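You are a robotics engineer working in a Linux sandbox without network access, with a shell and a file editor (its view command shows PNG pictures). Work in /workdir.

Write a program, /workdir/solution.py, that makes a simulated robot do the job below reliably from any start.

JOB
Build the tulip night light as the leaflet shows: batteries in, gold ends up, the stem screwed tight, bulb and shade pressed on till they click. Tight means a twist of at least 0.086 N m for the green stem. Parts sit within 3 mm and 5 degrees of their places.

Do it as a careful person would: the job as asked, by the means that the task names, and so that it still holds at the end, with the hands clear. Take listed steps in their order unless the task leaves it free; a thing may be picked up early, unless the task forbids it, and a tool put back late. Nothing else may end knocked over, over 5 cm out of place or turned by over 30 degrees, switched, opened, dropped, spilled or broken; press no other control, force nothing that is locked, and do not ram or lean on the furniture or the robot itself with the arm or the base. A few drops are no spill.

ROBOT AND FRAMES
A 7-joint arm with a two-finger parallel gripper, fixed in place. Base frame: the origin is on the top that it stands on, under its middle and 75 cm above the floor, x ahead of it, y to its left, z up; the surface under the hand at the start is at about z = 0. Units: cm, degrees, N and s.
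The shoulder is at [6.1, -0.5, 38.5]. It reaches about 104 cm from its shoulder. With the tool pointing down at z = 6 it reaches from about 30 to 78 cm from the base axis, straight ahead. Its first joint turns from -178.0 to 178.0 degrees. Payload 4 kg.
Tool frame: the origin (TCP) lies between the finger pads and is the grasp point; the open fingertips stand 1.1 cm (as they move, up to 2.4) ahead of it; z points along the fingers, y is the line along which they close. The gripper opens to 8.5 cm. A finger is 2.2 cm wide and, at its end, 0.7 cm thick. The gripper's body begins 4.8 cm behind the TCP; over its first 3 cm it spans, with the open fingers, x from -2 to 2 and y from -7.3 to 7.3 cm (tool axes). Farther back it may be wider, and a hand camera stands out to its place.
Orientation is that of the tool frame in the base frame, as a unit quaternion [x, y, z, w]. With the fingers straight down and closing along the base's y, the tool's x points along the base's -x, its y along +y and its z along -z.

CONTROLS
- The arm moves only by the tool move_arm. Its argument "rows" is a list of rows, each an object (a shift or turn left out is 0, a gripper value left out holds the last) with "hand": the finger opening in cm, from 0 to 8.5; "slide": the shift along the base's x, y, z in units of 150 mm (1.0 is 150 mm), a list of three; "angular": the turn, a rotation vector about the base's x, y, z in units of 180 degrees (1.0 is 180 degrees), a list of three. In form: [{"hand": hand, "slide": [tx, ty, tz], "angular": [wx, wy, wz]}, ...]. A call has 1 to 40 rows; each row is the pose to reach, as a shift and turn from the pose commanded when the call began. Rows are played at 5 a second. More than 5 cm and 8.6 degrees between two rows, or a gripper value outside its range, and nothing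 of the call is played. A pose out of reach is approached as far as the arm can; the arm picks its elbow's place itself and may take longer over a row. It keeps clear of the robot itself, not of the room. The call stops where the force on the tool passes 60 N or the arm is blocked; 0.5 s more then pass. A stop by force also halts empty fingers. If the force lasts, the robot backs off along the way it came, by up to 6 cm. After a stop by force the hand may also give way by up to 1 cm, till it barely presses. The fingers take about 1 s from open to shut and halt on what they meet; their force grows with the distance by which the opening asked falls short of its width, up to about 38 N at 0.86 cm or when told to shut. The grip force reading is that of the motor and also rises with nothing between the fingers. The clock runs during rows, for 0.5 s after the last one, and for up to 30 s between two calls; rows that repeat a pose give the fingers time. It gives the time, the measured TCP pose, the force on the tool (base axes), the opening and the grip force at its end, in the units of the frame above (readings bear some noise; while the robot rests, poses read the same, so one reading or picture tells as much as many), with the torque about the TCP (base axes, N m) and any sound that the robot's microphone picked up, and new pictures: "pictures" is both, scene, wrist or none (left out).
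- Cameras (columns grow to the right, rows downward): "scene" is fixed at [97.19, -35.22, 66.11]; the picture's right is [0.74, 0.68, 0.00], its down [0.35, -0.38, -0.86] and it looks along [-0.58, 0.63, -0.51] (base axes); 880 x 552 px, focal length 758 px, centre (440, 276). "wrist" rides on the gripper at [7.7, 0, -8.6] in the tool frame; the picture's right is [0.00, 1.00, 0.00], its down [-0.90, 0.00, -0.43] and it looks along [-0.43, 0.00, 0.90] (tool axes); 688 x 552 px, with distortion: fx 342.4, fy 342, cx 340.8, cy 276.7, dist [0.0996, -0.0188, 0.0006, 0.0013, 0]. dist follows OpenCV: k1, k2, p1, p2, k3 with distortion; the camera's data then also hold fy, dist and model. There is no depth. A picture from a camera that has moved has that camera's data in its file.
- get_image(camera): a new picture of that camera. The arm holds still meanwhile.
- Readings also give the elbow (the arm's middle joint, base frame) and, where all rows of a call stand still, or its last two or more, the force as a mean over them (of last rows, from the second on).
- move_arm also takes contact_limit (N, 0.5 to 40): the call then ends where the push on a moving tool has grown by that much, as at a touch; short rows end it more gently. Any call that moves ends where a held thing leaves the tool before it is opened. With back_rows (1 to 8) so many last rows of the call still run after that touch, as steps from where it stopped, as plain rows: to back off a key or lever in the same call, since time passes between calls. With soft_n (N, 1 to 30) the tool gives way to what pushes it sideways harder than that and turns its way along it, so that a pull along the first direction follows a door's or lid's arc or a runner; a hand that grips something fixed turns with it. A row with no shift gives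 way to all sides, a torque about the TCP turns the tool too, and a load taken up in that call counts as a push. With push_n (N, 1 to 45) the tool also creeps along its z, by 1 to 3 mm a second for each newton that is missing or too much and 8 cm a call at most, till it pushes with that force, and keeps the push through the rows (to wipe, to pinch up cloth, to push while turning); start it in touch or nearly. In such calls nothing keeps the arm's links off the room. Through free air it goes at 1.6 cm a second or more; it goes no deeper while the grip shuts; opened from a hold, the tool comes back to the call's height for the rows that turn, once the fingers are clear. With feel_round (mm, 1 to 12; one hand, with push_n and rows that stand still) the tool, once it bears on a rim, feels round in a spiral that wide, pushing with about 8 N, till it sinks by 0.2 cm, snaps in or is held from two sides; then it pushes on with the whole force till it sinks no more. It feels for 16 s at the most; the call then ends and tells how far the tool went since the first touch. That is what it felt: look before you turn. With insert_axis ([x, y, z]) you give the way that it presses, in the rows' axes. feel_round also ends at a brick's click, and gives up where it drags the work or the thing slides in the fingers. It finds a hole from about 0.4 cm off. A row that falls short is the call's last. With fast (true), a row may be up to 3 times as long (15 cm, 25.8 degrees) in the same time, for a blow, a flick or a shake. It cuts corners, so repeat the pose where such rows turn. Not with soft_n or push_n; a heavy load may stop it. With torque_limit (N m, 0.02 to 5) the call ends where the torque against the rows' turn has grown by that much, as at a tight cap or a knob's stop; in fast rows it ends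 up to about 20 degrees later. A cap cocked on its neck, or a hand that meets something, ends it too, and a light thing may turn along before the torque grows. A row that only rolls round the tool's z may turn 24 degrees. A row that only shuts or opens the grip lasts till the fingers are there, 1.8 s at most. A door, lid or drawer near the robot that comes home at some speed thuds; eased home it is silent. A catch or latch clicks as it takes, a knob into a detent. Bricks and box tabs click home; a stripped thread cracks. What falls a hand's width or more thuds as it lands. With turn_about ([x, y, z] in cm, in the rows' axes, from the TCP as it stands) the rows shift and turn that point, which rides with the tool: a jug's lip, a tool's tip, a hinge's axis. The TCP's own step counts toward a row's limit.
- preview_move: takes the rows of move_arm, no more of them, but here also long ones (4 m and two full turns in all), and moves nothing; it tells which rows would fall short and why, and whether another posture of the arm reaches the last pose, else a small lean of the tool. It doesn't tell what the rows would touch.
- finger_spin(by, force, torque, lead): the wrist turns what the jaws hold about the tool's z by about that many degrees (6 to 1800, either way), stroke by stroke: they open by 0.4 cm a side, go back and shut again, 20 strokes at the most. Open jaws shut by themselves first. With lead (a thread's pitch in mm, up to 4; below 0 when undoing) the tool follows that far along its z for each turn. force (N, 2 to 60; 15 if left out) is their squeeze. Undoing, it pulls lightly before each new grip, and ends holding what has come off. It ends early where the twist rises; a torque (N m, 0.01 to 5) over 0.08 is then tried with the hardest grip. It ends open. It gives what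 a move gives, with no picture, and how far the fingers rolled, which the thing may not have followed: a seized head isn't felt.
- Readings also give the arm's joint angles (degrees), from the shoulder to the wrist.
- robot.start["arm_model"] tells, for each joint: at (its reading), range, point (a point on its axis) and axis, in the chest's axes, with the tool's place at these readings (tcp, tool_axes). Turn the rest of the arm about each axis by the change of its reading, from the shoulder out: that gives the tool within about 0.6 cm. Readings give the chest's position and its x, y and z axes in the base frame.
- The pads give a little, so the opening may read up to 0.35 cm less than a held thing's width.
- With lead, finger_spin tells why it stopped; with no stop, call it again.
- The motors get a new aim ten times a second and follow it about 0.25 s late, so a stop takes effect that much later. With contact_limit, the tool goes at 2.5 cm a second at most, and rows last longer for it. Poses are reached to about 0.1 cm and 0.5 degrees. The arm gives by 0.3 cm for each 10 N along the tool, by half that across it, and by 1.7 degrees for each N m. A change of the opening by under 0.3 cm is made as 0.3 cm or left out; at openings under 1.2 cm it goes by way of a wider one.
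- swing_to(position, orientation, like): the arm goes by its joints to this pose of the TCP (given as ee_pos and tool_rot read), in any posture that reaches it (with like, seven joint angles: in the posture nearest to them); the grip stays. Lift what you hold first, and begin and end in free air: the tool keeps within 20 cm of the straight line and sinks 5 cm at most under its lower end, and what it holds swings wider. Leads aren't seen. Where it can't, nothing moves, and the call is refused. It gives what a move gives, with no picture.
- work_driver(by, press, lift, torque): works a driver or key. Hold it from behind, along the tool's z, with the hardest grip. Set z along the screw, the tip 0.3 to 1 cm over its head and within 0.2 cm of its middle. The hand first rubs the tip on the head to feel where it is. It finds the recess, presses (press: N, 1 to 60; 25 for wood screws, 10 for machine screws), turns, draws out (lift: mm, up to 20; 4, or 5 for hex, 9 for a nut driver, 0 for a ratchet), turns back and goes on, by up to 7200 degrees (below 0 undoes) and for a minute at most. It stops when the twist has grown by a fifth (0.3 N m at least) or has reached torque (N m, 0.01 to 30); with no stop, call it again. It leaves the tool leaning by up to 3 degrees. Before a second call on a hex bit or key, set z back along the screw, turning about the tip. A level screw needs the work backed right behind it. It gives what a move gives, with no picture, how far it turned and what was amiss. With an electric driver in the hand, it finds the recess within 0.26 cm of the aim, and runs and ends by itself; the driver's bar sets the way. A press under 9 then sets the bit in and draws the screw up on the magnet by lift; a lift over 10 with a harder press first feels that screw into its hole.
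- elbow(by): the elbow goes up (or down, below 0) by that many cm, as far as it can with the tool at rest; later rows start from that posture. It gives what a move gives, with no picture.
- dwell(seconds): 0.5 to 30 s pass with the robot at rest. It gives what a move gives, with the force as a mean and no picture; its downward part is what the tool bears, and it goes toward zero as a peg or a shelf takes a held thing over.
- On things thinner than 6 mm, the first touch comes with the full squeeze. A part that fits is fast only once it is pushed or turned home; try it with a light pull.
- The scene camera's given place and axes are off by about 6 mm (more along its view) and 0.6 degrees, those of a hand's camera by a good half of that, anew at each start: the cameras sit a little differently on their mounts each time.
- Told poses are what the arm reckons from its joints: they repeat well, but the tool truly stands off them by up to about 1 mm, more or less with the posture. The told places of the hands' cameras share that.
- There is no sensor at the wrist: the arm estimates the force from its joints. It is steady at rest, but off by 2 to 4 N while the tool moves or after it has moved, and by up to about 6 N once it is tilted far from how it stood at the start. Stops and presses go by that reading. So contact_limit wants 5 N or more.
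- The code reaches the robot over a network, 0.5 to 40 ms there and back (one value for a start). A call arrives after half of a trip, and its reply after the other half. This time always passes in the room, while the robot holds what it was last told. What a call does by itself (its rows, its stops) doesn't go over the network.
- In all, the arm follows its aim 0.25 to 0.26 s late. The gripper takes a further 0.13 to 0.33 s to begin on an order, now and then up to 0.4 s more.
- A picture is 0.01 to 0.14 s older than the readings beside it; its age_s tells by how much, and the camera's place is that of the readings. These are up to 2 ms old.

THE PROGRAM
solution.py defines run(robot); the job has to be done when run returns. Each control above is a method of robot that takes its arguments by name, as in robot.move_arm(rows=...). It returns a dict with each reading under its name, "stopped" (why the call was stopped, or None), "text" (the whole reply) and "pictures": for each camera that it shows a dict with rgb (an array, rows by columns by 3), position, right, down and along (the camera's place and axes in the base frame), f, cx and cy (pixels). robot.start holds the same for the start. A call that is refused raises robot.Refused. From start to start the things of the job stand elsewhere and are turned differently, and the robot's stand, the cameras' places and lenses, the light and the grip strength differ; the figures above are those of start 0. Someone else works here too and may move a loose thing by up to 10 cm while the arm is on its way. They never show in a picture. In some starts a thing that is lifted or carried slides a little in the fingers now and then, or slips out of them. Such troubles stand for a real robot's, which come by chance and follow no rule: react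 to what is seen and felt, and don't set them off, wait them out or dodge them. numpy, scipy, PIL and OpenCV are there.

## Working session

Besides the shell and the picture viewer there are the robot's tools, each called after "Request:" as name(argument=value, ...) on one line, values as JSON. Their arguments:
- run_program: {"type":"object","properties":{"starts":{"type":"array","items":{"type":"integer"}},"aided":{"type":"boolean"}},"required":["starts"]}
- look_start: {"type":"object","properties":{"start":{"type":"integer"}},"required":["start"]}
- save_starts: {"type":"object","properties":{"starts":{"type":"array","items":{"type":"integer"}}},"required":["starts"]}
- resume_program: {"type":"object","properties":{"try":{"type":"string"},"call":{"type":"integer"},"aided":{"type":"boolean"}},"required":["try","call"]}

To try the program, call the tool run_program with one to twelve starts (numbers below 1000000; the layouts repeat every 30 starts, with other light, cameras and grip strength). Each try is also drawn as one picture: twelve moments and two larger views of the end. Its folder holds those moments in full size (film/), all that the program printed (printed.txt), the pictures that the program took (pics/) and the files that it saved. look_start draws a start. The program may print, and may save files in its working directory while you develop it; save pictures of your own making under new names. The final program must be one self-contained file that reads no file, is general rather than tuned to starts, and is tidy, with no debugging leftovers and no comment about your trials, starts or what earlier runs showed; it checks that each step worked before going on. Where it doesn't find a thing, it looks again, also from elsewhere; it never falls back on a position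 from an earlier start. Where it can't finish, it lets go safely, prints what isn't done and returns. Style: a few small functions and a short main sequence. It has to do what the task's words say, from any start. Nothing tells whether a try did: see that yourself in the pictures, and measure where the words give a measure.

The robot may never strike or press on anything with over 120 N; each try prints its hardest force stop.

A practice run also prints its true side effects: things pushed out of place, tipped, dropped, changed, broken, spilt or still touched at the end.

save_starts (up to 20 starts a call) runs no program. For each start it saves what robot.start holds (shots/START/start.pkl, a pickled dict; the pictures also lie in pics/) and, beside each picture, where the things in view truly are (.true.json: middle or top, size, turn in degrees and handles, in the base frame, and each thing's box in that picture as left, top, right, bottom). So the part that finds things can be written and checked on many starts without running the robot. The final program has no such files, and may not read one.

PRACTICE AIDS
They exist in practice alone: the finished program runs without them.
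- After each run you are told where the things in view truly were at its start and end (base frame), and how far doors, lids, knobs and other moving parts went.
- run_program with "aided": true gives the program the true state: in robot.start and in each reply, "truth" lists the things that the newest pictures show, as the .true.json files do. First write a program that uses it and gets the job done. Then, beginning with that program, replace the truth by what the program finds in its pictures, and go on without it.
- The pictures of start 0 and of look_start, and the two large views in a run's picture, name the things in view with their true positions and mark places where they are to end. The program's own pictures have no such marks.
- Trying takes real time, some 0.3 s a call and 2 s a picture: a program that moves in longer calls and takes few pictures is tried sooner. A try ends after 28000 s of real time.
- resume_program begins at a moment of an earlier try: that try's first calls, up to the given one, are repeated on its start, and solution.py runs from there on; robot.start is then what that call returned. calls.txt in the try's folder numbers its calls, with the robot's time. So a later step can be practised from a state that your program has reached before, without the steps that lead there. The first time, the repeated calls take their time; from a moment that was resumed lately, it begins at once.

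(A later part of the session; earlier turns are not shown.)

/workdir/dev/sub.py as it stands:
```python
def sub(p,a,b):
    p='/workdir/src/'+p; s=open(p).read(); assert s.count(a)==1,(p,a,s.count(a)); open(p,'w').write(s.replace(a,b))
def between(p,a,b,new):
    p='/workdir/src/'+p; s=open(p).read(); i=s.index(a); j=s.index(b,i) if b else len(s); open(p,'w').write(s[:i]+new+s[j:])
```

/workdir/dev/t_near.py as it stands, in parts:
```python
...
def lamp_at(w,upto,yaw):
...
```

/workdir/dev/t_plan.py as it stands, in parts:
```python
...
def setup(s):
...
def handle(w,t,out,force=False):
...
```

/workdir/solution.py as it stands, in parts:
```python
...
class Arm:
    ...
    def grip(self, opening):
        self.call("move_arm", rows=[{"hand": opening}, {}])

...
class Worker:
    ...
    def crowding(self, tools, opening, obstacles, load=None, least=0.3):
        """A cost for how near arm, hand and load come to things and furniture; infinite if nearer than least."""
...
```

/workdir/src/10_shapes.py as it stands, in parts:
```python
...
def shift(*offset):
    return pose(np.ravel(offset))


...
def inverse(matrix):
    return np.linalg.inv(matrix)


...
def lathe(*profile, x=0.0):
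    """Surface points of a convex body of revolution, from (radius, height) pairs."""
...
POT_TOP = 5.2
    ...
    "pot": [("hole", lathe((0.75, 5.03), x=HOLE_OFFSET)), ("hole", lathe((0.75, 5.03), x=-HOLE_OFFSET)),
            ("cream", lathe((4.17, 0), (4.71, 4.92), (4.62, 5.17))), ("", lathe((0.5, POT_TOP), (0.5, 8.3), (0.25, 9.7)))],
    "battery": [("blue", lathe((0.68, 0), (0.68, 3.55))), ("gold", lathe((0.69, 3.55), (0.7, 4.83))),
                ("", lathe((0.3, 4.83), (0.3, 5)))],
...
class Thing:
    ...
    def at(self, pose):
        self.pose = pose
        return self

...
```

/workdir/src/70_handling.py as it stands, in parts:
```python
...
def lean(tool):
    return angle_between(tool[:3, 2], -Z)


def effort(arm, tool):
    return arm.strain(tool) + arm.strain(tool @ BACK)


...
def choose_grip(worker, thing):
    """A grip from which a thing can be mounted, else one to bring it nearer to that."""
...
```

```bash
cd /workdir; cat src/60_hand.py src/70_handling.py
```

```text
# ---------------------------------------------------------------- looking and moving over the table

BACK = shift(0, 0, -6)  # from a grip to where the hand hovers before and after it
RELEASE = 1.6  # how far the fingers open to let go


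def clearance(tool, opening, obstacles, load=None):
    """The least distance, up to 3, from the hand and its load (points in the tool frame) to any obstacle point."""
    local = moved(inverse(tool), obstacles)
    local = local[np.abs(local[:, :2]).max(1) < 13]
    if not len(local):
        return 3.0
    boxes, folded = hand_boxes(opening), np.c_[local[:, 0], np.abs(local[:, 1]), local[:, 2]]
    room = norm(np.maximum(np.maximum(boxes[:, :1] - folded, folded - boxes[:, 1:]), 0)).min()
    return min(3.0, room, 3.0 if load is None else cKDTree(local).query(load, distance_upper_bound=3)[0].min())


def hand_points(tool, opening, load=None):
    points = box_corners(hand_boxes(opening)).reshape(-1, 3)
    return moved(tool, points if load is None else np.vstack([points, load]))


class Worker:
    """The arm with its camera at the table. Grasp and width are those of the held thing, in the tool frame."""

    def __init__(self, robot, things):
        self.robot, self.arm, self.camera = robot, Arm(robot), Camera()
        self.eye = inverse(self.arm.tool) @ told_pose(robot.start["pictures"]["wrist"])
        self.table, self.held, self.grasp, self.width = Table(things), None, None, None
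        self.locate_mat([View(robot.start["pictures"]["scene"], Camera())])

    def locate_mat(self, views):
        self.table.mat = find_mat(views, self.arm.shoulder)
        self.arm.shunned = moved(self.table.mat, TROLLEY)

    def load(self):
        return moved(self.grasp, self.held.points()) if self.held else None

    def crowding(self, tools, opening, obstacles, load=None, least=0.3):
        """A cost for how near arm, hand and load come to things and furniture; infinite if nearer than least."""
        descent = [shift(0, 0, height) @ tools[-1] for height in (4, 8, 12)]
        room = min(clearance(tool, opening, obstacles, load) for tool in tools + descent)
        hand, links = np.vstack([hand_points(tool, opening) for tool in tools]), self.arm.links(tools[0])
        room = min(room, norm(links[:, None] - obstacles).min() - LINK_RADIUS)
        gap = min(self.table.to_furniture(hand) + 0.5 - 1.6 * least, self.table.to_furniture(links) + 2 - LINK_RADIUS)
        if room < least or gap < 0 or self.table.height(hand) < 0.08:
            return math.inf
        return 4 * ramp(room, 2.5, 0) ** 2 + 10 * ramp(gap, 6, 0) ** 2

    def go(self, goal, opening=None):
        """Travel to a pose, straight if it is near, else by way of the lowest safe height."""
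        arm, load, obstacles = self.arm, self.load(), self.table.obstacles(self.held)
        before, after = arm.width, arm.width if opening is None else opening
        least = min(2.5, clearance(arm.aim, before, obstacles, load), clearance(goal, after, obstacles, load)) - 0.3

        def free(path, width):
            return all(clearance(tool, width, obstacles, load) >= least for tool in path)

        up = over = arm.aim
        near = rows_between(arm.aim, goal, 5) < 2.5 and abs(arm.posture(goal)[2] - arm.state["joint angles"][2]) < 15
        if not (near and free(straight(arm.aim, goal, 1), max(before, after))):
            for height in np.arange(FLOOR + 2, 46, 1.5):
                up, over = arm.raised(arm.aim, height), arm.raised(goal, height)
                sweep = arm.sweep(up, over)
                if (min(hand_points(tool, before, load)[:, 2].min() for tool in sweep) > FLOOR
                        and free(straight(arm.aim, up, 1) + sweep, before) and free(straight(over, goal, 1), after)):
                    break
            else:
                raise Trouble("no free way was found")
        self.must(rows_between(arm.aim, up, 1) < 0.02 or arm.line(up))
        self.must(over is up or arm.swing(over))
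        if abs(after - before) > 0.3:
            arm.grip(after)
        self.must(rows_between(arm.aim, goal, 1) < 0.02 or arm.line(goal, contact_limit=15))

    def must(self, arrived):
        if not arrived:
            raise Trouble(f"the arm stopped on its way: {self.arm.state['stopped'] or 'it fell short'}")

    def look(self):
        picture = self.robot.get_image(camera="wrist")["pictures"]["wrist"]
        tool = told_pose(picture) @ inverse(self.eye)
        if self.held:
            self.held.pose = tool @ self.grasp
        return View(picture, self.camera, moved(tool, box_corners(hand_boxes(self.arm.width)[:4])))

    def viewpoint(self, target, distance, slant, earlier=(), thing=None):
        """A pose from which the camera sees a point at about this slant, and unlike the earlier views."""
        bearing, options = heading(target - self.arm.shoulder), []
        for lean, roll, pitch in itertools.product((-20, 0, 20, 40, 55), range(-120, 121, 30), (-15, 0, 15)):
            tool = turn(Z, bearing) @ turn(Y, -lean) @ DOWN @ turn(Z, roll) @ turn(Y, pitch)
            eye = tool @ self.eye
            tool = shift(target - distance * eye[:3, 2] - eye[:3, 3]) @ tool
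            alike = sum(ramp(norm(turn_vector(inverse(view.told) @ eye)), 90, 0) for view in earlier)
            options.append((self.arm.strain(tool) + 6 * alike + ((angle_between(eye[:3, 2], -Z) - slant) / 15) ** 2
                            + (abs(lean) + abs(pitch)) / 40 + rows_between(self.arm.aim, tool, 4) / 12, tool))
        obstacles, others = self.table.obstacles(self.held), self.table.obstacles(self.held, thing)

        def surcharge(tool):
            local = moved(inverse(tool @ self.eye), others)
            blocked = np.any((norm(local[:, :2]) < 2.5) & (local[:, 2] > 0) & (local[:, 2] < distance - 2))
            low = ramp(hand_points(tool, 8.5, self.load())[:, 2].min(), FLOOR, 0)
            return self.crowding([tool], 8.5, obstacles, self.load(), least=2.5) + 4 * blocked + 40 * low

        tool = cheapest(options, surcharge)[1]
        if tool is None:
            raise Trouble("a place can't be looked at")
        return tool

    def look_at(self, target, distance, slant=25, earlier=(), thing=None):
        self.go(self.viewpoint(target, distance, slant, earlier, thing), None if self.held else 8.5)
        return self.look()

    def find(self, thing):
        """Look round till a thing is found: first where it was last, then all over the table."""
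        places = [moved(self.table.mat, [x, y, 0]) for x, y in ((-15, 2), (15, 2), (30, -18), (0, -22), (-25, -15))]
        views = []
        for place in ([] if thing.lost is None else [[*thing.lost[:2], 2]] * 2) + places:
            views.append(self.look_at(np.array(place), 40, earlier=views[-1:]))
            self.table.search(thing, views[-1:])
            if thing.pose is None and len(views) > 1:
                self.table.search(thing, views[-2:], aloft=True)
            if thing.pose is not None:
                return
        raise Trouble(f"the {thing.kind} was not found")

    def inspect(self, thing):
        """Look closely at a thing, from more sides while it is unclear how it lies."""
        views = []
        for _ in range(5):
            if thing.pose is None:
                self.find(thing)
                views = []
            views.append(self.look_at(thing.middle(), 26, 33, views, thing))
            latest = [sight.view for sight in thing.sights[-2:]] + views[-1:]
            high = self.table.height(thing.body()) > 1.5
            for aloft in (high, not high)[:len(latest)]:
                lead = self.table.search(thing, latest, aloft)
                if thing.pose is not None and min(overlap(thing, [sight]) for sight in thing.sights[-2:]) > SEEN:
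                    break
            else:
                lead = min(self.table.search(thing, views[-1:]), 0)
            if lead > 0.08 or thing.pose is not None and len(views) > 2:
                self.table.refine(thing)
                return self.table.review(views[-1], thing, self.held)
        raise Trouble(f"the {thing.kind} can't be seen clearly")

    def check(self, thing):
        """Look whether a thing is still in its place; note also how the held one sits and which others have moved."""
        view = self.look()
        if self.held:
            self.check_grasp(view)
        stayed = self.table.update(thing, view)
        self.table.review(view, thing, self.held)
        return stayed

    def check_grasp(self, view):
        """See whether the held thing has slid down in the fingers, swung between them or left them."""
        thing, tool, fits = self.held, view.told @ inverse(self.eye), []
        sights, pads = [self.table.sight(view, thing)], moved(tool, Z)
        level = turn(Z, heading(tool[:3, 1]) - 90)
        for drop, swing in itertools.product((0, 0.6, 1.3), (0, -12, 12, -25, 25, -45, 45)):
            thing.pose = shift(0, 0, -drop) @ about(pads, turn(tool[:3, 1], swing)) @ tool @ self.grasp
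            support = fit(thing, sights, (0.04, FIXED, 0.4, FIXED, 2 if swing else FIXED, FIXED), axes=level)
            fits.append((support * overlap(thing, sights) - 0.03 * drop - 0.3 * bool(swing), thing.pose))
        thing.pose = max(fits, key=lambda pair: pair[0])[1]
        if self.arm.width < self.width - 0.8 or self.arm.width < 0.8 and overlap(thing, sights) < SEEN / 2:
            self.held, thing.pose, thing.lost = None, None, pads
            raise Trouble(f"the {thing.kind} slipped out of the fingers")
        self.grasp = inverse(tool) @ thing.pose

    def let_go(self, opening=None):
        """Open the fingers and draw the hand back along itself."""
        if self.held:
            self.held.pose, self.held.sights, self.held = self.arm.tool @ self.grasp, [], None
        self.arm.grip(opening or min(8.5, self.arm.width + RELEASE))
        self.arm.line(self.arm.aim @ BACK)
        self.arm.berth = BERTH


# ---------------------------------------------------------------- taking things and setting them down

LEAN = 66  # the most that the fingers lean from straight down near the table
Grip = namedtuple("Grip", "tool site width opening mounts style")


def lean(tool):
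    return angle_between(tool[:3, 2], -Z)


def effort(arm, tool):
    return arm.strain(tool) + arm.strain(tool @ BACK)


def landings(thing, tool, width):
    """The attitudes in which a thing held like this can be set down; the nearer to standing, the cheaper."""
    now = tilt(thing.pose)
    goals = [0, min(now, RIGHTING.get(thing.kind, 0))] + [norm(rest) for rest in RESTS.get(thing.kind, [])]
    changes = [np.eye(4)]
    if now > 160:
        changes += [turn(tool[:3, 1], way * (now - goal)) for goal in goals for way in (-1, 1)]
    elif now < 12 or not thing.is_round() or abs(tool[:3, 1] @ thing.pose[:3, 2]) < 0.2:
        changes += [tipping(thing.pose, goal) for goal in goals[:None if thing.is_round() else 2] if goal < now]
    for change in changes:
        rest = pose(rotation=(change @ thing.pose)[:3, :3])
        rest[2, 3] = -moved(rest, thing.points())[:, 2].min()
        hand = rest @ inverse(thing.pose) @ tool
        lowest = min(hand_points(hand, opening)[:, 2].min() for opening in (width, width + RELEASE))
        fall, stands = max(0, 0.15 - lowest), tilt(rest) < goals[1] + 1
        if lean(hand) < LEAN and fall < (1.1 if not stands else 0.8 if thing.kind in RIGHTING else 0.1):
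            cost = tilt(rest) / 9 if stands else 10.7 + (tilt(rest) / 60) ** 2
            yield cost + 3 * fall + (lean(hand) / 45) ** 2, shift(0, 0, fall) @ rest


def grips(table, thing, skew=0):
    """The grips in which the pads get enough of a thing and the hand clears it and its support, each with a cost."""
    body = thing.body()
    floor = 0.15 + ramp(table.height(body), 1, 1.5) * table.height(body)
    for rank, hold in enumerate(HOLDS[thing.kind]):
        site = thing.pose @ hold.site
        for spin, pitch, spare in itertools.product(range(0, 360, hold.step), range(-170, 181, 10), (0, 0.4)):
            square = site @ turn(Z, spin) @ turn(Y, pitch) @ shift(0, 0, hold.depth - finger_tip(hold.width))
            if lean(square) > LEAN or abs(square[2, 1]) > 0.6:
                continue
            tool = about(site[:3, 3], turn(Z, skew)) @ square
            rise = shift(0, 0, spare + max(0, floor - table.height(hand_points(tool, hold.width))))
            tool, (across, _, along) = rise @ tool, moved(inverse(rise @ tool), site[:3, 3])
            bite = min(finger_tip(hold.width) - along, 1.1 - abs(across))
            if bite < 0.2 or clearance(rise @ square, hold.width + 0.4, body) < 0.05:
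                continue
            mounts = rank == pitch == spare == skew == 0 and tilt(thing.pose) < 12
            cost = rank + (lean(tool) / 45) ** 2 + (tool[2, 1] / 0.3) ** 2 + 3 * ramp(bite, 1, 0) + abs(skew) / 10
            if not mounts:
                cost += 8 + min([cost for cost, _ in landings(thing, tool, hold.width)], default=math.inf)
                cost += 4 * thing.tried.count((rank, pitch))
            for play, extra in ((2.4 + abs(skew) / 12, 0), (1.2, 1.5)):
                yield cost + extra, Grip(tool, site, hold.width, min(8.5, hold.width + play), mounts, (rank, pitch))


def choose_grip(worker, thing):
    """A grip from which a thing can be mounted, else one to bring it nearer to that."""
    arm, body, obstacles = worker.arm, thing.body(), worker.table.obstacles(thing)

    def surcharge(grip):
        way = [grip.tool, *straight(grip.tool, grip.tool @ BACK, 1.5)]
        if min(clearance(tool, grip.opening, body) for tool in way) < 0.2:
            return math.inf
        return worker.crowding(way, grip.opening, obstacles)

    for skews in ([0], [-20, 20, -40, 40], [-60, 60, 90]):
        options = [(cost + effort(arm, grip.tool) + rows_between(arm.aim, grip.tool, 4) / 20, grip)
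                   for skew in skews for cost, grip in grips(worker.table, thing, skew)]
        grip = cheapest(options, surcharge)[1]
        if grip:
            return grip
    raise Trouble(f"the {thing.kind} can't be gripped where it is")


def grab(worker, thing):
    """Shut the fingers on a thing; gives whether it can be mounted from this grip."""
    arm = worker.arm
    for _ in range(4):
        worker.inspect(thing)
        grip, seen = choose_grip(worker, thing), thing.pose
        thing.tried.append(grip.style)
        worker.go(grip.tool @ BACK, grip.opening)
        if worker.check(thing):
            break
    else:
        raise Trouble(f"the {thing.kind} doesn't stay where it is")
    goal = thing.pose @ inverse(seen) @ grip.tool
    worker.must(arm.line(goal, 1.5, contact_limit=8) or norm((arm.tool - goal)[:3, 3]) < 0.4)
    arm.grip(0)
    if not -0.7 < arm.width - grip.width < (0.5 if grip.mounts else 1.3):
        worker.let_go(grip.opening)
        raise Trouble(f"the fingers missed the {thing.kind}")
    grasp = inverse(arm.tool) @ thing.pose
    site = grasp @ inverse(seen) @ grip.site
    worker.held, worker.grasp, worker.width = thing, shift(0, -site[1, 3], 0) @ grasp, arm.width
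    return grip.mounts


def lift(worker):
    """Lift the held thing till it is clear of the others, and look how it sits in the fingers."""
    others = cKDTree(worker.table.obstacles(worker.held))
    tools = [shift(0, 0, height) @ worker.arm.aim for height in range(4, 13)]
    clear = next((tool for tool in tools if others.query(moved(tool, worker.load()))[0].min() > 1.2), tools[-1])
    worker.must(worker.arm.line(clear, 1.5))
    worker.check_grasp(worker.look())


def awkwardness(worker, kind, foot):
    """How awkward it is for the arm to work from straight above on a thing that stands here."""
    radial = shift(*foot[:2], 0) @ turn(Z, heading(foot - worker.arm.shoulder))
    places = ((-3, 6), (3, 16), (0, 32)) if kind == "pot" else ((0, 4), (0, 11))
    return max(worker.arm.strain(radial @ shift(out, 0, height) @ DOWN) for out, height in places)


def spots(worker, thing):
    """Places on the mat with room round them and in easy reach, each with a cost."""
    table, radius, options, chosen = worker.table, norm(thing.points()[:, :2]).max(), [], []
    others = cKDTree(table.obstacles(thing)[:, :2])
    for x, y in itertools.product(np.arange(-24, 24.1, 1.5), np.arange(-15, 12.1, 1.5)):
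        spot = moved(table.mat, [x, y, MAT[2]])
        reach, way = norm((spot - worker.arm.shoulder)[:2]), norm((spot - thing.middle())[:2])
        if table.inside(spot) > max(radius + 1, 4) and awkwardness(worker, thing.kind, spot) < 1.5:
            options.append((((reach - 48) / 14) ** 2 + 12 * ramp(others.query(spot[:2])[0] - radius, 8, 0) ** 2
                            + way / (2 if thing.kind == "pot" else 30), spot))
    for cost, spot in sorted(options, key=lambda pair: pair[0]):
        if all(norm(spot - other) > 2.5 for _, other in chosen):
            chosen.append((cost, spot))
    return chosen[:16]


def choose_landing(worker):
    """The tool's pose for setting the held thing down on the mat so that it is easy to go on with."""
    arm, table, thing = worker.arm, worker.table, worker.held
    obstacles, opening, places = table.obstacles(thing), worker.width + RELEASE, spots(worker, thing)
    middle = shift(moved(table.mat, MAT[2] * Z))

    def surcharge(motion):
        tool = motion @ landed @ inverse(worker.grasp)
        onward = [(cost + effort(arm, motion @ grip.tool), (motion @ grip.tool, grip.opening)) for cost, grip in later]
        return (worker.crowding([tool, tool @ BACK, shift(0, 0, 3) @ tool], opening, obstacles, worker.load())
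                + cheapest(onward, lambda grip: worker.crowding([grip[0], grip[0] @ BACK], grip[1], obstacles))[0])

    for _, rest in sorted(landings(thing, thing.pose @ inverse(worker.grasp), worker.width), key=lambda pair: pair[0]):
        landed = middle @ shift(*-moved(rest, thing.points()).mean(0)[:2], 0) @ rest
        resting = landed if tilt(rest) > 30 else middle @ tipping(rest, 0) @ pose(rotation=rest[:3, :3])
        later = sorted(grips(table, copy.copy(thing).at(resting)), key=lambda pair: pair[0])
        later = [(cost - later[0][0], grip) for cost, grip in later[:30] if cost < later[0][0] + 4]
        options = []
        for (cost, spot), yaw in itertools.product(places, range(-180, 180, 20)):
            motion = shift(spot) @ turn(Z, yaw) @ inverse(middle)
            cost += effort(arm, motion @ landed @ inverse(worker.grasp)) + abs(yaw) / (4 if thing.kind == "pot" else 200)
            options.append((cost, motion))
        motion = cheapest(options, surcharge)[1]
        if motion is not None:
            return motion @ landed @ inverse(worker.grasp)
    raise Trouble(f"there is no room to set the {thing.kind} down")


def lower(worker):
    """Lower the held thing till it rests, and let it go."""
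    arm = worker.arm
    low = worker.table.height(hand_points(arm.aim, worker.width, worker.load()))
    if arm.line(shift(0, 0, 0.6 - low) @ arm.aim, 1, contact_limit=8):
        arm.line(shift(0, 0, -0.6) @ arm.aim, 0.15, contact_limit=6)
    worker.let_go()


def set_down(worker):
    worker.go(shift(0, 0, 3) @ choose_landing(worker))
    worker.check_grasp(worker.look())
    lower(worker)
```

```bash
cd /workdir; cat src/80_steps.py src/90_main.py; cat dev/build.sh; cat dev/t_near.py
```

```text
# ---------------------------------------------------------------- the steps of the leaflet

def screw(worker, lamp):
    """Turn the stem down by quarter turns, each from right over the post, till a second try finds it tight as well."""
    arm, tight = worker.arm, False
    above = shift(*lamp.pose[:2, 3], arm.tool[2, 3]) @ turn(Z, heading(arm.tool[:3, 0])) @ DOWN
    for _ in range(32):
        arm.grip(worker.width + 1.2)
        arm.aim = arm.tool
        worker.must(arm.line(above) or arm.line(above))  # after a push, the first line can end a little off
        was_tight, tight = tight, not arm.call("finger_spin", by=90, force=15, torque=0.12, lead=4)
        if tight and "twist" not in arm.state["stopped"]:
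            raise Trouble(f"screwing stopped: {arm.state['stopped']}")
        if tight and was_tight and abs(arm.state["fingers rolled"]) < 20:
            return
    raise Trouble("the stem doesn't get tight")


def press(worker, _):
    """Push harder step by step till the part clicks home, then ease off."""
    arm = worker.arm
    for force in (12, 17, 21, 24, 27, 30, 30):
        if "snap" not in arm.heard:
            arm.call("move_arm", rows=[{}] * 8, push_n=force)
    arm.call("move_arm", rows=[{}] * 6, push_n=2)
    if "snap" not in arm.heard:
        raise Trouble("no click was heard")


# Heights of the part's foot above the pot's: where it meets the lamp, from where it is in, how far it is lowered
# and where it ends. Then its place across the pot, the colours that it covers, and how it is made fast.
class Step(namedtuple("Step", "kind entry inside lowered seat x covers fasten")):
    def uncovered(self, pieces):
        return [piece for piece in pieces if piece[0] not in self.covers]


STEPS = [
    Step("battery", POT_TOP, 3.6, 2.5, 1.9, HOLE_OFFSET, ["blue"], None),
    Step("battery", POT_TOP, 3.6, 2.5, 1.9, -HOLE_OFFSET, ["blue"], None),
    Step("cover", 9.7, 5.7, 5.2, 5.2, 0, ["gold", "hole", "dark"], None),
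    Step("stem", 9.7, 9.4, 8.9, 8.6, 0, [], screw),
    Step("ring", 18.6, 12.0, 10.4, 10.4, 0, [], None),
    Step("bulb", 18.6, 18.25, 17.6, 17.6, 0, ["gold"], press),
    Step("shade", 20.6, 18.8, 18.1, 18.1, 0, ["yellow", "dark"], press),
]


def on_lamp(worker, lamp, step, height, spin):
    """The tool's pose that holds the part in line with its seat, at a height."""
    return lamp.pose @ shift(step.x, 0, height) @ turn(Z, spin) @ inverse(worker.grasp)


def choose_spin(worker, lamp, step):
    """How to turn the held part about its axis so that the hand has room at the lamp."""
    arm, body, others, options = worker.arm, lamp.body(), worker.table.obstacles(worker.held, lamp), []
    for spin in range(0, 360, 15):
        low, high = (on_lamp(worker, lamp, step, height, spin) for height in (step.inside - 0.4, step.entry + 5))
        cost = arm.strain(low) + arm.strain(high) + 20 * ramp(clearance(low, worker.width, body), 0.6, 0)
        cost += abs(arm.posture(low)[6] - 30) / 10 if step.fasten is screw else 0
        cost += 5 if spin % 180 and not worker.held.is_round() else 0
        options.append((cost, (spin, low)))
    best = cheapest(options, lambda option: worker.crowding([option[1]], worker.width + RELEASE, others))[1]
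    if best is None:
        raise Trouble(f"the {step.kind} can't be brought to the lamp")
    return best[0]


def line_up(worker, lamp, step):
    """Bring the held part just over its seat, looking from aside and then in line; gives its spin."""
    worker.arm.berth = BERTH + 6 * (step.fasten is screw)  # each stroke of the wrist swings the elbow to the left
    for _ in range(4):
        spin = choose_spin(worker, lamp, step)
        aside = on_lamp(worker, lamp, step, step.entry + 5.5, spin) @ shift(-4, 0, 0)
        worker.go(worker.arm.raised(aside, 0))
        if worker.check(lamp):
            worker.go(on_lamp(worker, lamp, step, step.entry + 1.5, spin))
            if worker.check(lamp):
                return spin
        worker.inspect(lamp)
    raise Trouble("the lamp doesn't stay where it is")


def insert(worker, lamp, step):
    """Lower the held part onto its seat; where it bears on a rim, feel for the way in, else line it up anew."""
    arm = worker.arm

    def height():
        return (inverse(lamp.pose) @ arm.tool @ worker.grasp)[2, 3]

    for _ in range(2):
        spin = line_up(worker, lamp, step)
        axis = worker.grasp[:3, 2]
        if step.fasten and (angle_between(axis, -Z) > 5 or norm(np.cross(worker.grasp[:3, 3], axis)) > 0.35):
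            raise Trouble(f"the {step.kind} sits askew in the fingers")
        depth = next((height for height in np.arange(step.lowered, step.inside, 0.1)
                      if clearance(on_lamp(worker, lamp, step, height, spin), worker.width, lamp.body()) > 0.2),
                     step.inside - 0.1)
        worker.must(arm.line(on_lamp(worker, lamp, step, step.entry + 0.8, spin), 0.5))
        arm.aim = arm.tool
        for goal in (step.entry + 0.3, depth):
            arm.line(on_lamp(worker, lamp, step, goal, spin), 0.25, contact_limit=6)
        if height() > step.inside:
            arm.call("move_arm", rows=[{}] * 4, push_n=9, feel_round=4)
        if arm.width < worker.width - 0.8:
            worker.check_grasp(worker.look())
        if height() < step.inside:
            return
        arm.line(shift(0, 0, step.entry + 1.5 - height()) @ arm.aim, 1)
    raise Trouble(f"the {step.kind} doesn't go in")


def may_be_on(worker, lamp, part):
    """Whether a part was let go or lost above the lamp."""
    if worker.held or part.pose is not None and worker.table.height(part.body()) < 1:
        return False
    place = part.lost if part.pose is None else part.middle()
    return place is not None and norm((place - lamp.pose[:3, 3])[:2]) < 8


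def seat_gap(worker, lamp, part, step):
    """Look how far a part is off its seat; infinite if it leans or isn't there."""
    table, views, before = worker.table, [], (lamp.pieces, part.pieces)
    seat, gap = shift(step.x, 0, step.seat), math.inf
    lamp.pieces, part.pieces = map(step.uncovered, before)
    try:
        while len(views) < 3 and gap > 0.3:
            views.append(worker.look_at(part.at(lamp.pose @ seat).middle(), 28, 35, views, lamp))
            lamp.sights, part.sights = ([table.sight(view, thing) for view in views] for thing in (lamp, part))
            table.refine(lamp)
            guesses = [lamp.pose @ seat @ attitude for attitude in part.attitudes()[0]]
            part.pose = max(guesses, key=lambda guess: overlap(part.at(guess), part.sights))
            fit(part, part.sights, (0.12, 0.12, 0.6, 2, 2, 6))
            seen, off = overlap(part, part.sights) > SEEN, inverse(lamp.pose @ seat) @ part.pose
            gap = norm(off[:3, 3]) if seen and tilt(off) < 5 else math.inf
    finally:
        lamp.pieces, part.pieces = before
    if not seen:
        part.pose, part.lost = None, part.middle()
    return gap


def join(table, lamp, part, step):
    """Count a mounted part to the lamp from now on."""
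    seat = shift(step.x, 0, step.seat) @ turn(Z, heading((inverse(lamp.pose) @ part.pose)[:3, 0]))
    lamp.pieces = step.uncovered(lamp.pieces + [(colour, moved(seat, points)) for colour, points in part.pieces])
    table.things.remove(part)


def recover(worker):
    """Lift the hand clear and set down what it still holds."""
    try:
        worker.arm.line(worker.arm.raised(worker.arm.aim, min(worker.arm.aim[2, 3] + 3, 33)))
        if worker.held:
            worker.check_grasp(worker.look())
            set_down(worker)
    except Trouble as trouble:
        print(trouble)


def put_on(worker, lamp, part, step, placed):
    """Bring a part to its seat, unless it is placed there, or else to a better place; gives whether it was made fast."""
    ready = not worker.held and grab(worker, part)
    worker.arm.heard = ""
    if not (ready and placed and step.fasten):
        lift(worker)
        if not ready:
            set_down(worker)
            return False
        insert(worker, lamp, step)
    try:
        if step.fasten:
            step.fasten(worker, lamp)
    finally:
        worker.let_go()
    return bool(step.fasten)


def mount(worker, lamp, step):
    """Do one step, trying anew till the part is seen in its place."""
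    part, fast = next(thing for thing in worker.table.things if thing.kind == step.kind), False
    for _ in range(15):
        try:
            if lamp.pose is None:
                worker.inspect(lamp)
            gap = seat_gap(worker, lamp, part, step) if fast or may_be_on(worker, lamp, part) else math.inf
            if gap < 0.45 if fast else gap < 0.35 and not step.fasten:
                return join(worker.table, lamp, part, step)
            if fast:
                worker.inspect(lamp)
            else:
                fast = put_on(worker, lamp, part, step, gap < 0.7)
        except Trouble as trouble:
            print(trouble)
            recover(worker)
    raise Trouble(f"the {step.kind} could not be mounted")


# ---------------------------------------------------------------- the job

MOUNT = (0.3, 0.3, 0.3, 0.4, 0.4, 0.4)  # slack of the hand's camera on its mount


def survey(worker, pot):
    """Find the mat and the things on the table, and learn from the pot how the hand's camera sits."""
    arm, table = worker.arm, worker.table
    places = [moved(table.mat, [x, 0, 0]) for x in (-12, 12)]
    away = np.clip(moved(inverse(table.mat), arm.aim[:3, 3]), (-5, -60, 0), (20, -10, 60))
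    clear = arm.raised(pose(moved(table.mat, away), arm.aim[:3, :3]), 33)
    worker.must(arm.line(clear, 4) and arm.swing(worker.viewpoint(places[0], 50, 15)))
    views = [worker.look(), worker.look_at(places[1], 50, 15)]
    worker.locate_mat(views)
    for thing in table.things:
        table.search(thing, views)
    for _ in range(3):
        worker.inspect(pot)
        close = [pot.sights[-1].view]
        for distance, slant in ((24, 20), (30, 35), (24, 25)):
            close.append(worker.look_at(pot.middle(), distance, slant, close, pot))
        sights = [table.sight(view, pot) for view in close]
        if all(overlap(pot, [sight]) > SEEN for sight in sights):
            break
    else:
        raise Trouble("the pot can't be seen clearly")
    pot.sights = sights[-3:]
    sights += [sight for sight in (table.sight(view, pot) for view in views) if overlap(pot, [sight]) > SEEN + 0.2]
    fit(pot, sights, LOOSE + MOUNT)
    table.refine(pot)
    if tilt(pot.pose) < 1:
        fit(pot, sights, FLAT + MOUNT, reaches=(4, 3, 2))
    table.review(close[-1], pot)


def is_handy(worker, thing):
    """Whether a thing stands upright and in easy reach, and the pot also well on the mat."""
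    foot = thing.pose[:3, 3]
    return (tilt(thing.pose) < 12 and awkwardness(worker, thing.kind, foot) < 3
            and (thing.kind != "pot" or worker.table.inside(foot) > 3.5))


def lay_out(worker, thing):
    """Stand a thing up, fetch it nearer or move it onto the mat, as far as that is needed."""
    for _ in range(6):
        try:
            if not worker.held:
                if thing.pose is None or not is_handy(worker, thing):
                    worker.inspect(thing)
                if is_handy(worker, thing):
                    return
                grab(worker, thing)
                lift(worker)
            set_down(worker)
            worker.inspect(thing)
        except Trouble as trouble:
            print(trouble)
            recover(worker)


def give_up(worker):
    """Let go of what the hand still holds, low over the table."""
    recover(worker)
    try:
        if worker.held:
            lower(worker)
    except Trouble as trouble:
        print(trouble)


def run(robot):
    lamp, parts, left = Thing("pot"), [Thing(step.kind) for step in STEPS], list(STEPS)
    worker = Worker(robot, [lamp, Thing("stand"), *parts])
    try:
        survey(worker, lamp)
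        for thing in (lamp, *parts):
            lay_out(worker, thing)
        while left:
            mount(worker, lamp, left[0])
            left.pop(0)
        print("The night light is built.")
    except Trouble as trouble:
        give_up(worker)
        print(f"Stopped because {trouble}. Not mounted: {', '.join(step.kind for step in left)}.")
#!/bin/bash
# build.sh [dev main file]: concatenates the parts into solution.py
cd /workdir
if [ -n "$1" ]; then cat src/*.py dev/proxy.py "$@" > solution.py; else cat src/*.py > solution.py; fi
python3 -m py_compile solution.py && wc -l solution.py
exec(open('/workdir/dev/t_plan.py').read())
def lamp_at(w,upto,yaw):
    lamp=[t for t in w.table.things if t.kind=='pot'][0]
    for step in STEPS[:upto]:
        c=[t for t in w.table.things if t.kind==step.kind]
        t=c[0] if c else Thing(step.kind)
        if not c: w.table.things.append(t)
        t.pose=lamp.pose@shift(step.x,0,step.seat); join(w.table,lamp,t,step)
    lamp.pose=shift(lamp.pose[:3,3])@turn(Z,yaw)
    return lamp
if sys.argv[0].endswith('t_near.py'):
  w=setup(1); lamp=lamp_at(w,6,128); t=[t for t in w.table.things if t.kind=='shade'][0].at(shift(39.2,-18.7,0.6))
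  arm,body,obstacles=w.arm,t.body(),w.table.obstacles(t)
  import collections; C=collections.Counter(); best=[]
  for c,g in grips(w.table,t):
    e=effort(arm,g.tool); way=[g.tool,*straight(g.tool,g.tool@BACK,1.5)]
    if e==math.inf: C['strain',round(lean(g.tool),-1)]+=1; continue
    if min(clearance(x,g.opening,body) for x in way)<.2: C['own']+=1; continue
    r=min(clearance(x,g.opening,obstacles) for x in way); d=min(clearance(shift(0,0,h)@way[-1],g.opening,obstacles) for h in (4,8,12))
    l=norm(arm.links(way[0])[:,None]-obstacles).min()-LINK_RADIUS
    best.append((round(min(r,l),2),round(d,2),round(l,1),round(lean(g.tool)),g.opening,round(c,1),round(w.table.height(hand_points(g.tool,g.opening)),2),round(w.table.to_furniture(arm.links(way[0])),1)))
  print(C); print(*sorted(best,reverse=True)[:10],sep='\n')
```

```bash
cd /workdir; cp -r src /tmp/src_before_028; cat > /tmp/e1.py <<'EOF'
exec(open('/workdir/dev/sub.py').read())
sub('70_handling.py','''        return worker.crowding(way, grip.opening, obstacles)

    for skews in ([0], [-20, 20, -40, 40], [-60, 60, 90]):''','''        return worker.crowding(way, grip.opening, obstacles, least=least)

    for skews, least in (([0], 0.3), ([-20, 20, -40, 40], 0.3), ([-60, 60, 90], 0.3), ([0, -20, 20], 0.1)):''')
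EOF
python3 /tmp/e1.py; dev/build.sh; awk 'length>120{print FILENAME": "FNR": "length}' src/*.py; python3 -m pyflakes solution.py 2>&1 | head; cat dev/t_plan.py | head -60
```

```text
1416 solution.py
src/10_shapes.py: 128: 123
src/70_handling.py: 157: 121
src/80_steps.py: 163: 121
python3.13: No module named pyflakes
exec(open('/workdir/dev/rec.py').read())
def setup(s):
    st=pickle.load(open(f'/workdir/shots/{s}/start.pkl','rb'))
    class R: start=st
    tr={}
    for c in ('scene','wrist'):
        for x in true_things(json.load(open(f'/workdir/shots/{s}/pics/000_{c}.true.json'))): tr[(x['name'],round(x['centre'][0]),round(x['centre'][1]))]=x
    things=[true_thing(x) for x in tr.values() if x['name'].split()[-1] in HOLDS or x['name']=='battery stand']
    w=Worker(R,things)
    m=[x for x in tr.values() if x['name'].endswith('mat')]
    if m:
        m=m[0]; M=shift(*m['centre'][:2],0)@turn(Z,m['yaw'])
        if moved(inverse(M),[6,0,0])[1]>0: M=M@turn(Z,180)
        w.table.mat=M; w.arm.shunned=moved(M,TROLLEY)
    arm=w.arm; arm.state=dict(arm.state)
    def call(control,**k):
        arm.state['ee_pos']=arm.aim[:3,3]; arm.state['tool_rot']=Rotation.from_matrix(arm.aim[:3,:3]).as_quat()
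        arm.state['joint angles']=arm.solve(arm.aim,k.get('like',arm.state['joint angles'])); w.worst.append((round(w.table.to_furniture(hand_points(arm.aim,arm.width)),1),round(w.table.to_furniture(arm.links(arm.aim)),1))); arm.state['stopped']=None
        for r in k.get('rows',[]):
            if 'hand' in r: arm.state['gripper_width']=r['hand']
        return True
    arm.call=call; w.worst=[]
    return w
def settle(w,t):
    if tilt(t.pose)<RIGHTING.get(t.kind,0)+2: t.pose=about(t.pose[:3,3],tipping(t.pose,0))@t.pose
    t.pose=shift(0,0,-w.table.height(t.body()))@t.pose
def handle(w,t,out,force=False):
    for n in range(6):
        if is_handy(w,t) and not force: return True
        force=False
        t0=time.process_time()
        w.go(w.viewpoint(t.middle(),26,33,[],t),8.5)
        g=choose_grip(w,t); t.tried.append(g.style); t1=time.process_time()
        w.go(g.tool@BACK,g.opening); w.arm.line(g.tool); w.arm.grip(g.width)
        w.held,w.grasp,w.width=t,inverse(g.tool)@t.pose,g.width
        w.arm.line(shift(0,0,4)@g.tool); t.pose=w.arm.aim@w.grasp
        t2=time.process_time(); l=choose_landing(w); t3=time.process_time()
        w.go(shift(0,0,3)@l); w.arm.line(l); fall=w.table.height(moved(l,w.load()))
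        a=tilt(t.pose); w.let_go(); b=tilt(t.pose); settle(w,t)
        out.append('%s %.0f>%.0f w%.1f lean %.0f>%.0f fall %.1f [%.1f %.1f]'%(t.kind,a,b,g.width,lean(g.tool),lean(l),fall,t1-t0,t3-t2))
    return False
def build(w,out):
    lamp=[t for t in w.table.things if t.kind=='pot'][0]
    for step in STEPS:
        c=[t for t in w.table.things if t.kind==step.kind]
        if not c: out.append('no '+step.kind); continue
        t=c[0]
        for _ in range(3):
            g=choose_grip(w,t)
            if g.mounts: break
            out.append('NOT MOUNTABLE'); handle(w,t,out,True)
        w.go(g.tool@BACK,g.opening); w.arm.line(g.tool); w.arm.grip(g.width)
        w.held,w.grasp,w.width=t,inverse(g.tool)@t.pose,g.width
        w.arm.line(shift(0,0,5)@g.tool)
        w.arm.berth=BERTH+6*(step.fasten is screw); spin=choose_spin(w,lamp,step)
        w.go(w.arm.raised(on_lamp(w,lamp,step,step.entry+5.5,spin)@shift(-4,0,0),0)); w.go(on_lamp(w,lamp,step,step.entry+1.5,spin))
        low=on_lamp(w,lamp,step,step.seat,spin); w.arm.line(low)
        f=w.table.to_furniture(w.arm.links(low)),w.table.to_furniture(hand_points(low,g.width))
        if f[0]<8 or f[1]<3 or w.arm.strain(low)>2: out.append('%s furn %.1f %.1f strain %.1f'%(step.kind,*f,w.arm.strain(low)))
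        w.let_go(); join(w.table,lamp,t,step)
```

```bash
cd /workdir; cat > /tmp/e2.py <<'EOF'
exec(open('/workdir/dev/sub.py').read())
sub('10_shapes.py','''            ("cream", lathe((4.17, 0), (4.71, 4.92), (4.62, 5.17))), ("", lathe((0.5, POT_TOP), (0.5, 8.3), (0.25, 9.7)))],''','''            ("cream", lathe((4.17, 0), (4.71, 4.92), (4.62, 5.17))),
            ("", lathe((0.5, POT_TOP), (0.5, 8.3), (0.25, 9.7)))],''')
sub('70_handling.py','''            cost += effort(arm, motion @ landed @ inverse(worker.grasp)) + abs(yaw) / (4 if thing.kind == "pot" else 200)
            options.append((cost, motion))''','''            cost += abs(yaw) / (4 if thing.kind == "pot" else 200)
            options.append((cost + effort(arm, motion @ landed @ inverse(worker.grasp)), motion))''')
sub('80_steps.py','''"""Bring a part to its seat, unless it is placed there, or else to a better place; gives whether it was made fast."""''','''"""Bring a part to its seat, unless it is there, or else to a better place; gives whether it was made fast."""''')
EOF
python3 /tmp/e2.py; dev/build.sh; awk 'length>120{print FILENAME": "FNR": "length}' src/*.py
python3 - <<'EOF'
import ast,re,collections
s=open('/workdir/solution.py').read(); t=ast.parse(s)
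names=collections.Counter(re.findall(r'\b\w+\b',s))
for n in ast.walk(t):
    if isinstance(n,(ast.FunctionDef,ast.ClassDef)) and names[n.name]<2: print('unused def',n.name)
    if isinstance(n,ast.Name) and isinstance(n.ctx,ast.Store) and names[n.id]<2: print('unused name',n.id,n.lineno)
    if isinstance(n,ast.Attribute) and isinstance(n.ctx,ast.Store) and names[n.attr]<2: print('unused attr',n.attr,n.lineno)
    if isinstance(n,ast.alias) and names[(n.asname or n.name).split('.')[-1]]<2: print('unused import',n.name)
for f in ast.walk(t):
    if isinstance(f,ast.FunctionDef):
        loads={n.id for n in ast.walk(f) if isinstance(n,ast.Name) and isinstance(n.ctx,ast.Load)}
        for n in ast.walk(f):
            if isinstance(n,ast.Name) and isinstance(n.ctx,ast.Store) and n.id not in loads and n.id!='_': print('unused local',f.name,n.id)
        for a in f.args.args:
            if a.arg not in loads and a.arg not in('self','_'): print('unused arg',f.name,a.arg)
EOF
cat > /tmp/t_near2.py <<'EOF'
import sys
exec(open('/workdir/dev/t_near.py').read().split("if sys.argv[0].endswith('t_near.py')")[0])
w=setup(1); lamp=lamp_at(w,6,128); t=[t for t in w.table.things if t.kind=='shade'][0].at(shift(39.2,-18.7,0.6))
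g=choose_grip(w,t); print(lean(g.tool),g.opening,g.mounts)
out=[]; print(handle(w,t,out,True),out)
EOF
timeout 400 python3 /tmp/t_near2.py; grep -n '"""' solution.py | wc -l; grep -n "#" solution.py | cut -c1-170
```

```text
1417 solution.py
unused local overlap count
unused local overlap count
9.999999999999975 7.300000000000001 False
True ['shade 0>0 w4.9 lean 10>10 fall -0.0 [73.0 1.4]']
85
19:# ---------------------------------------------------------------- geometry
97:# ---------------------------------------------------------------- the kit
125:# Each thing as convex pieces of one colour each. Its origin is the middle of its foot, z runs along its axis.
143:MAT = np.array([26, 17, 0.6])  # half length, half width, thickness
145:# The ways in which a part can lie when it doesn't stand, as turn vectors.
148:RIGHTING = {"ring": 10, "bulb": 25, "shade": 12}  # let go with this tilt, a part still comes to stand
150:# Where the pads take a thing (z: the way they come, y: the way they close), its width there, how far the
151:# fingertips reach past that place, and the step by which the hand may be turned about z. The first is for mounting.
202:        self.tried = []  # the styles of grip used on it so far: another one is preferred next
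232:# ---------------------------------------------------------------- the arm
234:DOWN = turn(X, 180)  # fingers down, camera on the side away from the robot
260:        self.shunned, self.berth = 1000 * Y, BERTH  # the elbow passes right of this point, by that much
370:        aside = abs(math.sin(math.radians(twist)) * bend)  # near a straight wrist, this makes the elbow swing out
384:# ---------------------------------------------------------------- pictures
386:# Hue and half its range, then the ranges of saturation and brightness, in white-balanced log colour ratios.
395:COMMON = ("cream", "white", "dark")  # colours that the table and the shadows have too
511:# ---------------------------------------------------------------- fitting shapes to pictures
513:Sight = namedtuple("Sight", "view free")  # a view and the pixels in which nothing hides the thing looked for
514:FIXED = 0.001  # as slack: no room to move
645:# ---------------------------------------------------------------- the table and what is on it
647:SEEN = 0.5  # the overlap from which a thing counts as seen
648:LOOSE, FLAT = (1, 1, 0.3, 3, 3, 10), (0.5, 0.5, FIXED, FIXED, FIXED, 5)  # slack of a thing on the table
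649:TROLLEY = np.array([-41, -4.5, 0])  # from the mat, as near as the corner of the trolley on its left may be
650:FLOOR = 11.5  # hand and load travel above this height, clear of any loose part
721:        least = 0.45 if thing.kind == "pot" else 0.3  # the bare table has the pot's colour, only edges tell them apart
780:# ---------------------------------------------------------------- looking and moving over the table
782:BACK = shift(0, 0, -6)  # from a grip to where the hand hovers before and after it
783:RELEASE = 1.6  # how far the fingers open to let go
960:# ---------------------------------------------------------------- taking things and setting them down
962:LEAN = 66  # the most that the fingers lean from straight down near the table
1137:# ---------------------------------------------------------------- the steps of the leaflet
1146:        worker.must(arm.line(above) or arm.line(above))  # after a push, the first line can end a little off
1166:# Heights of the part's foot above the pot's: where it meets the lamp, from where it is in, how far it is lowered
1167:# and where it ends. Then its place across the pot, the colours that it covers, and how it is made fast.
1206:    worker.arm.berth = BERTH + 6 * (step.fasten is screw)  # each stroke of the wrist swings the elbow to the left
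1334:# ---------------------------------------------------------------- the job
1336:MOUNT = (0.3, 0.3, 0.3, 0.4, 0.4, 0.4)  # slack of the hand's camera on its mount
```

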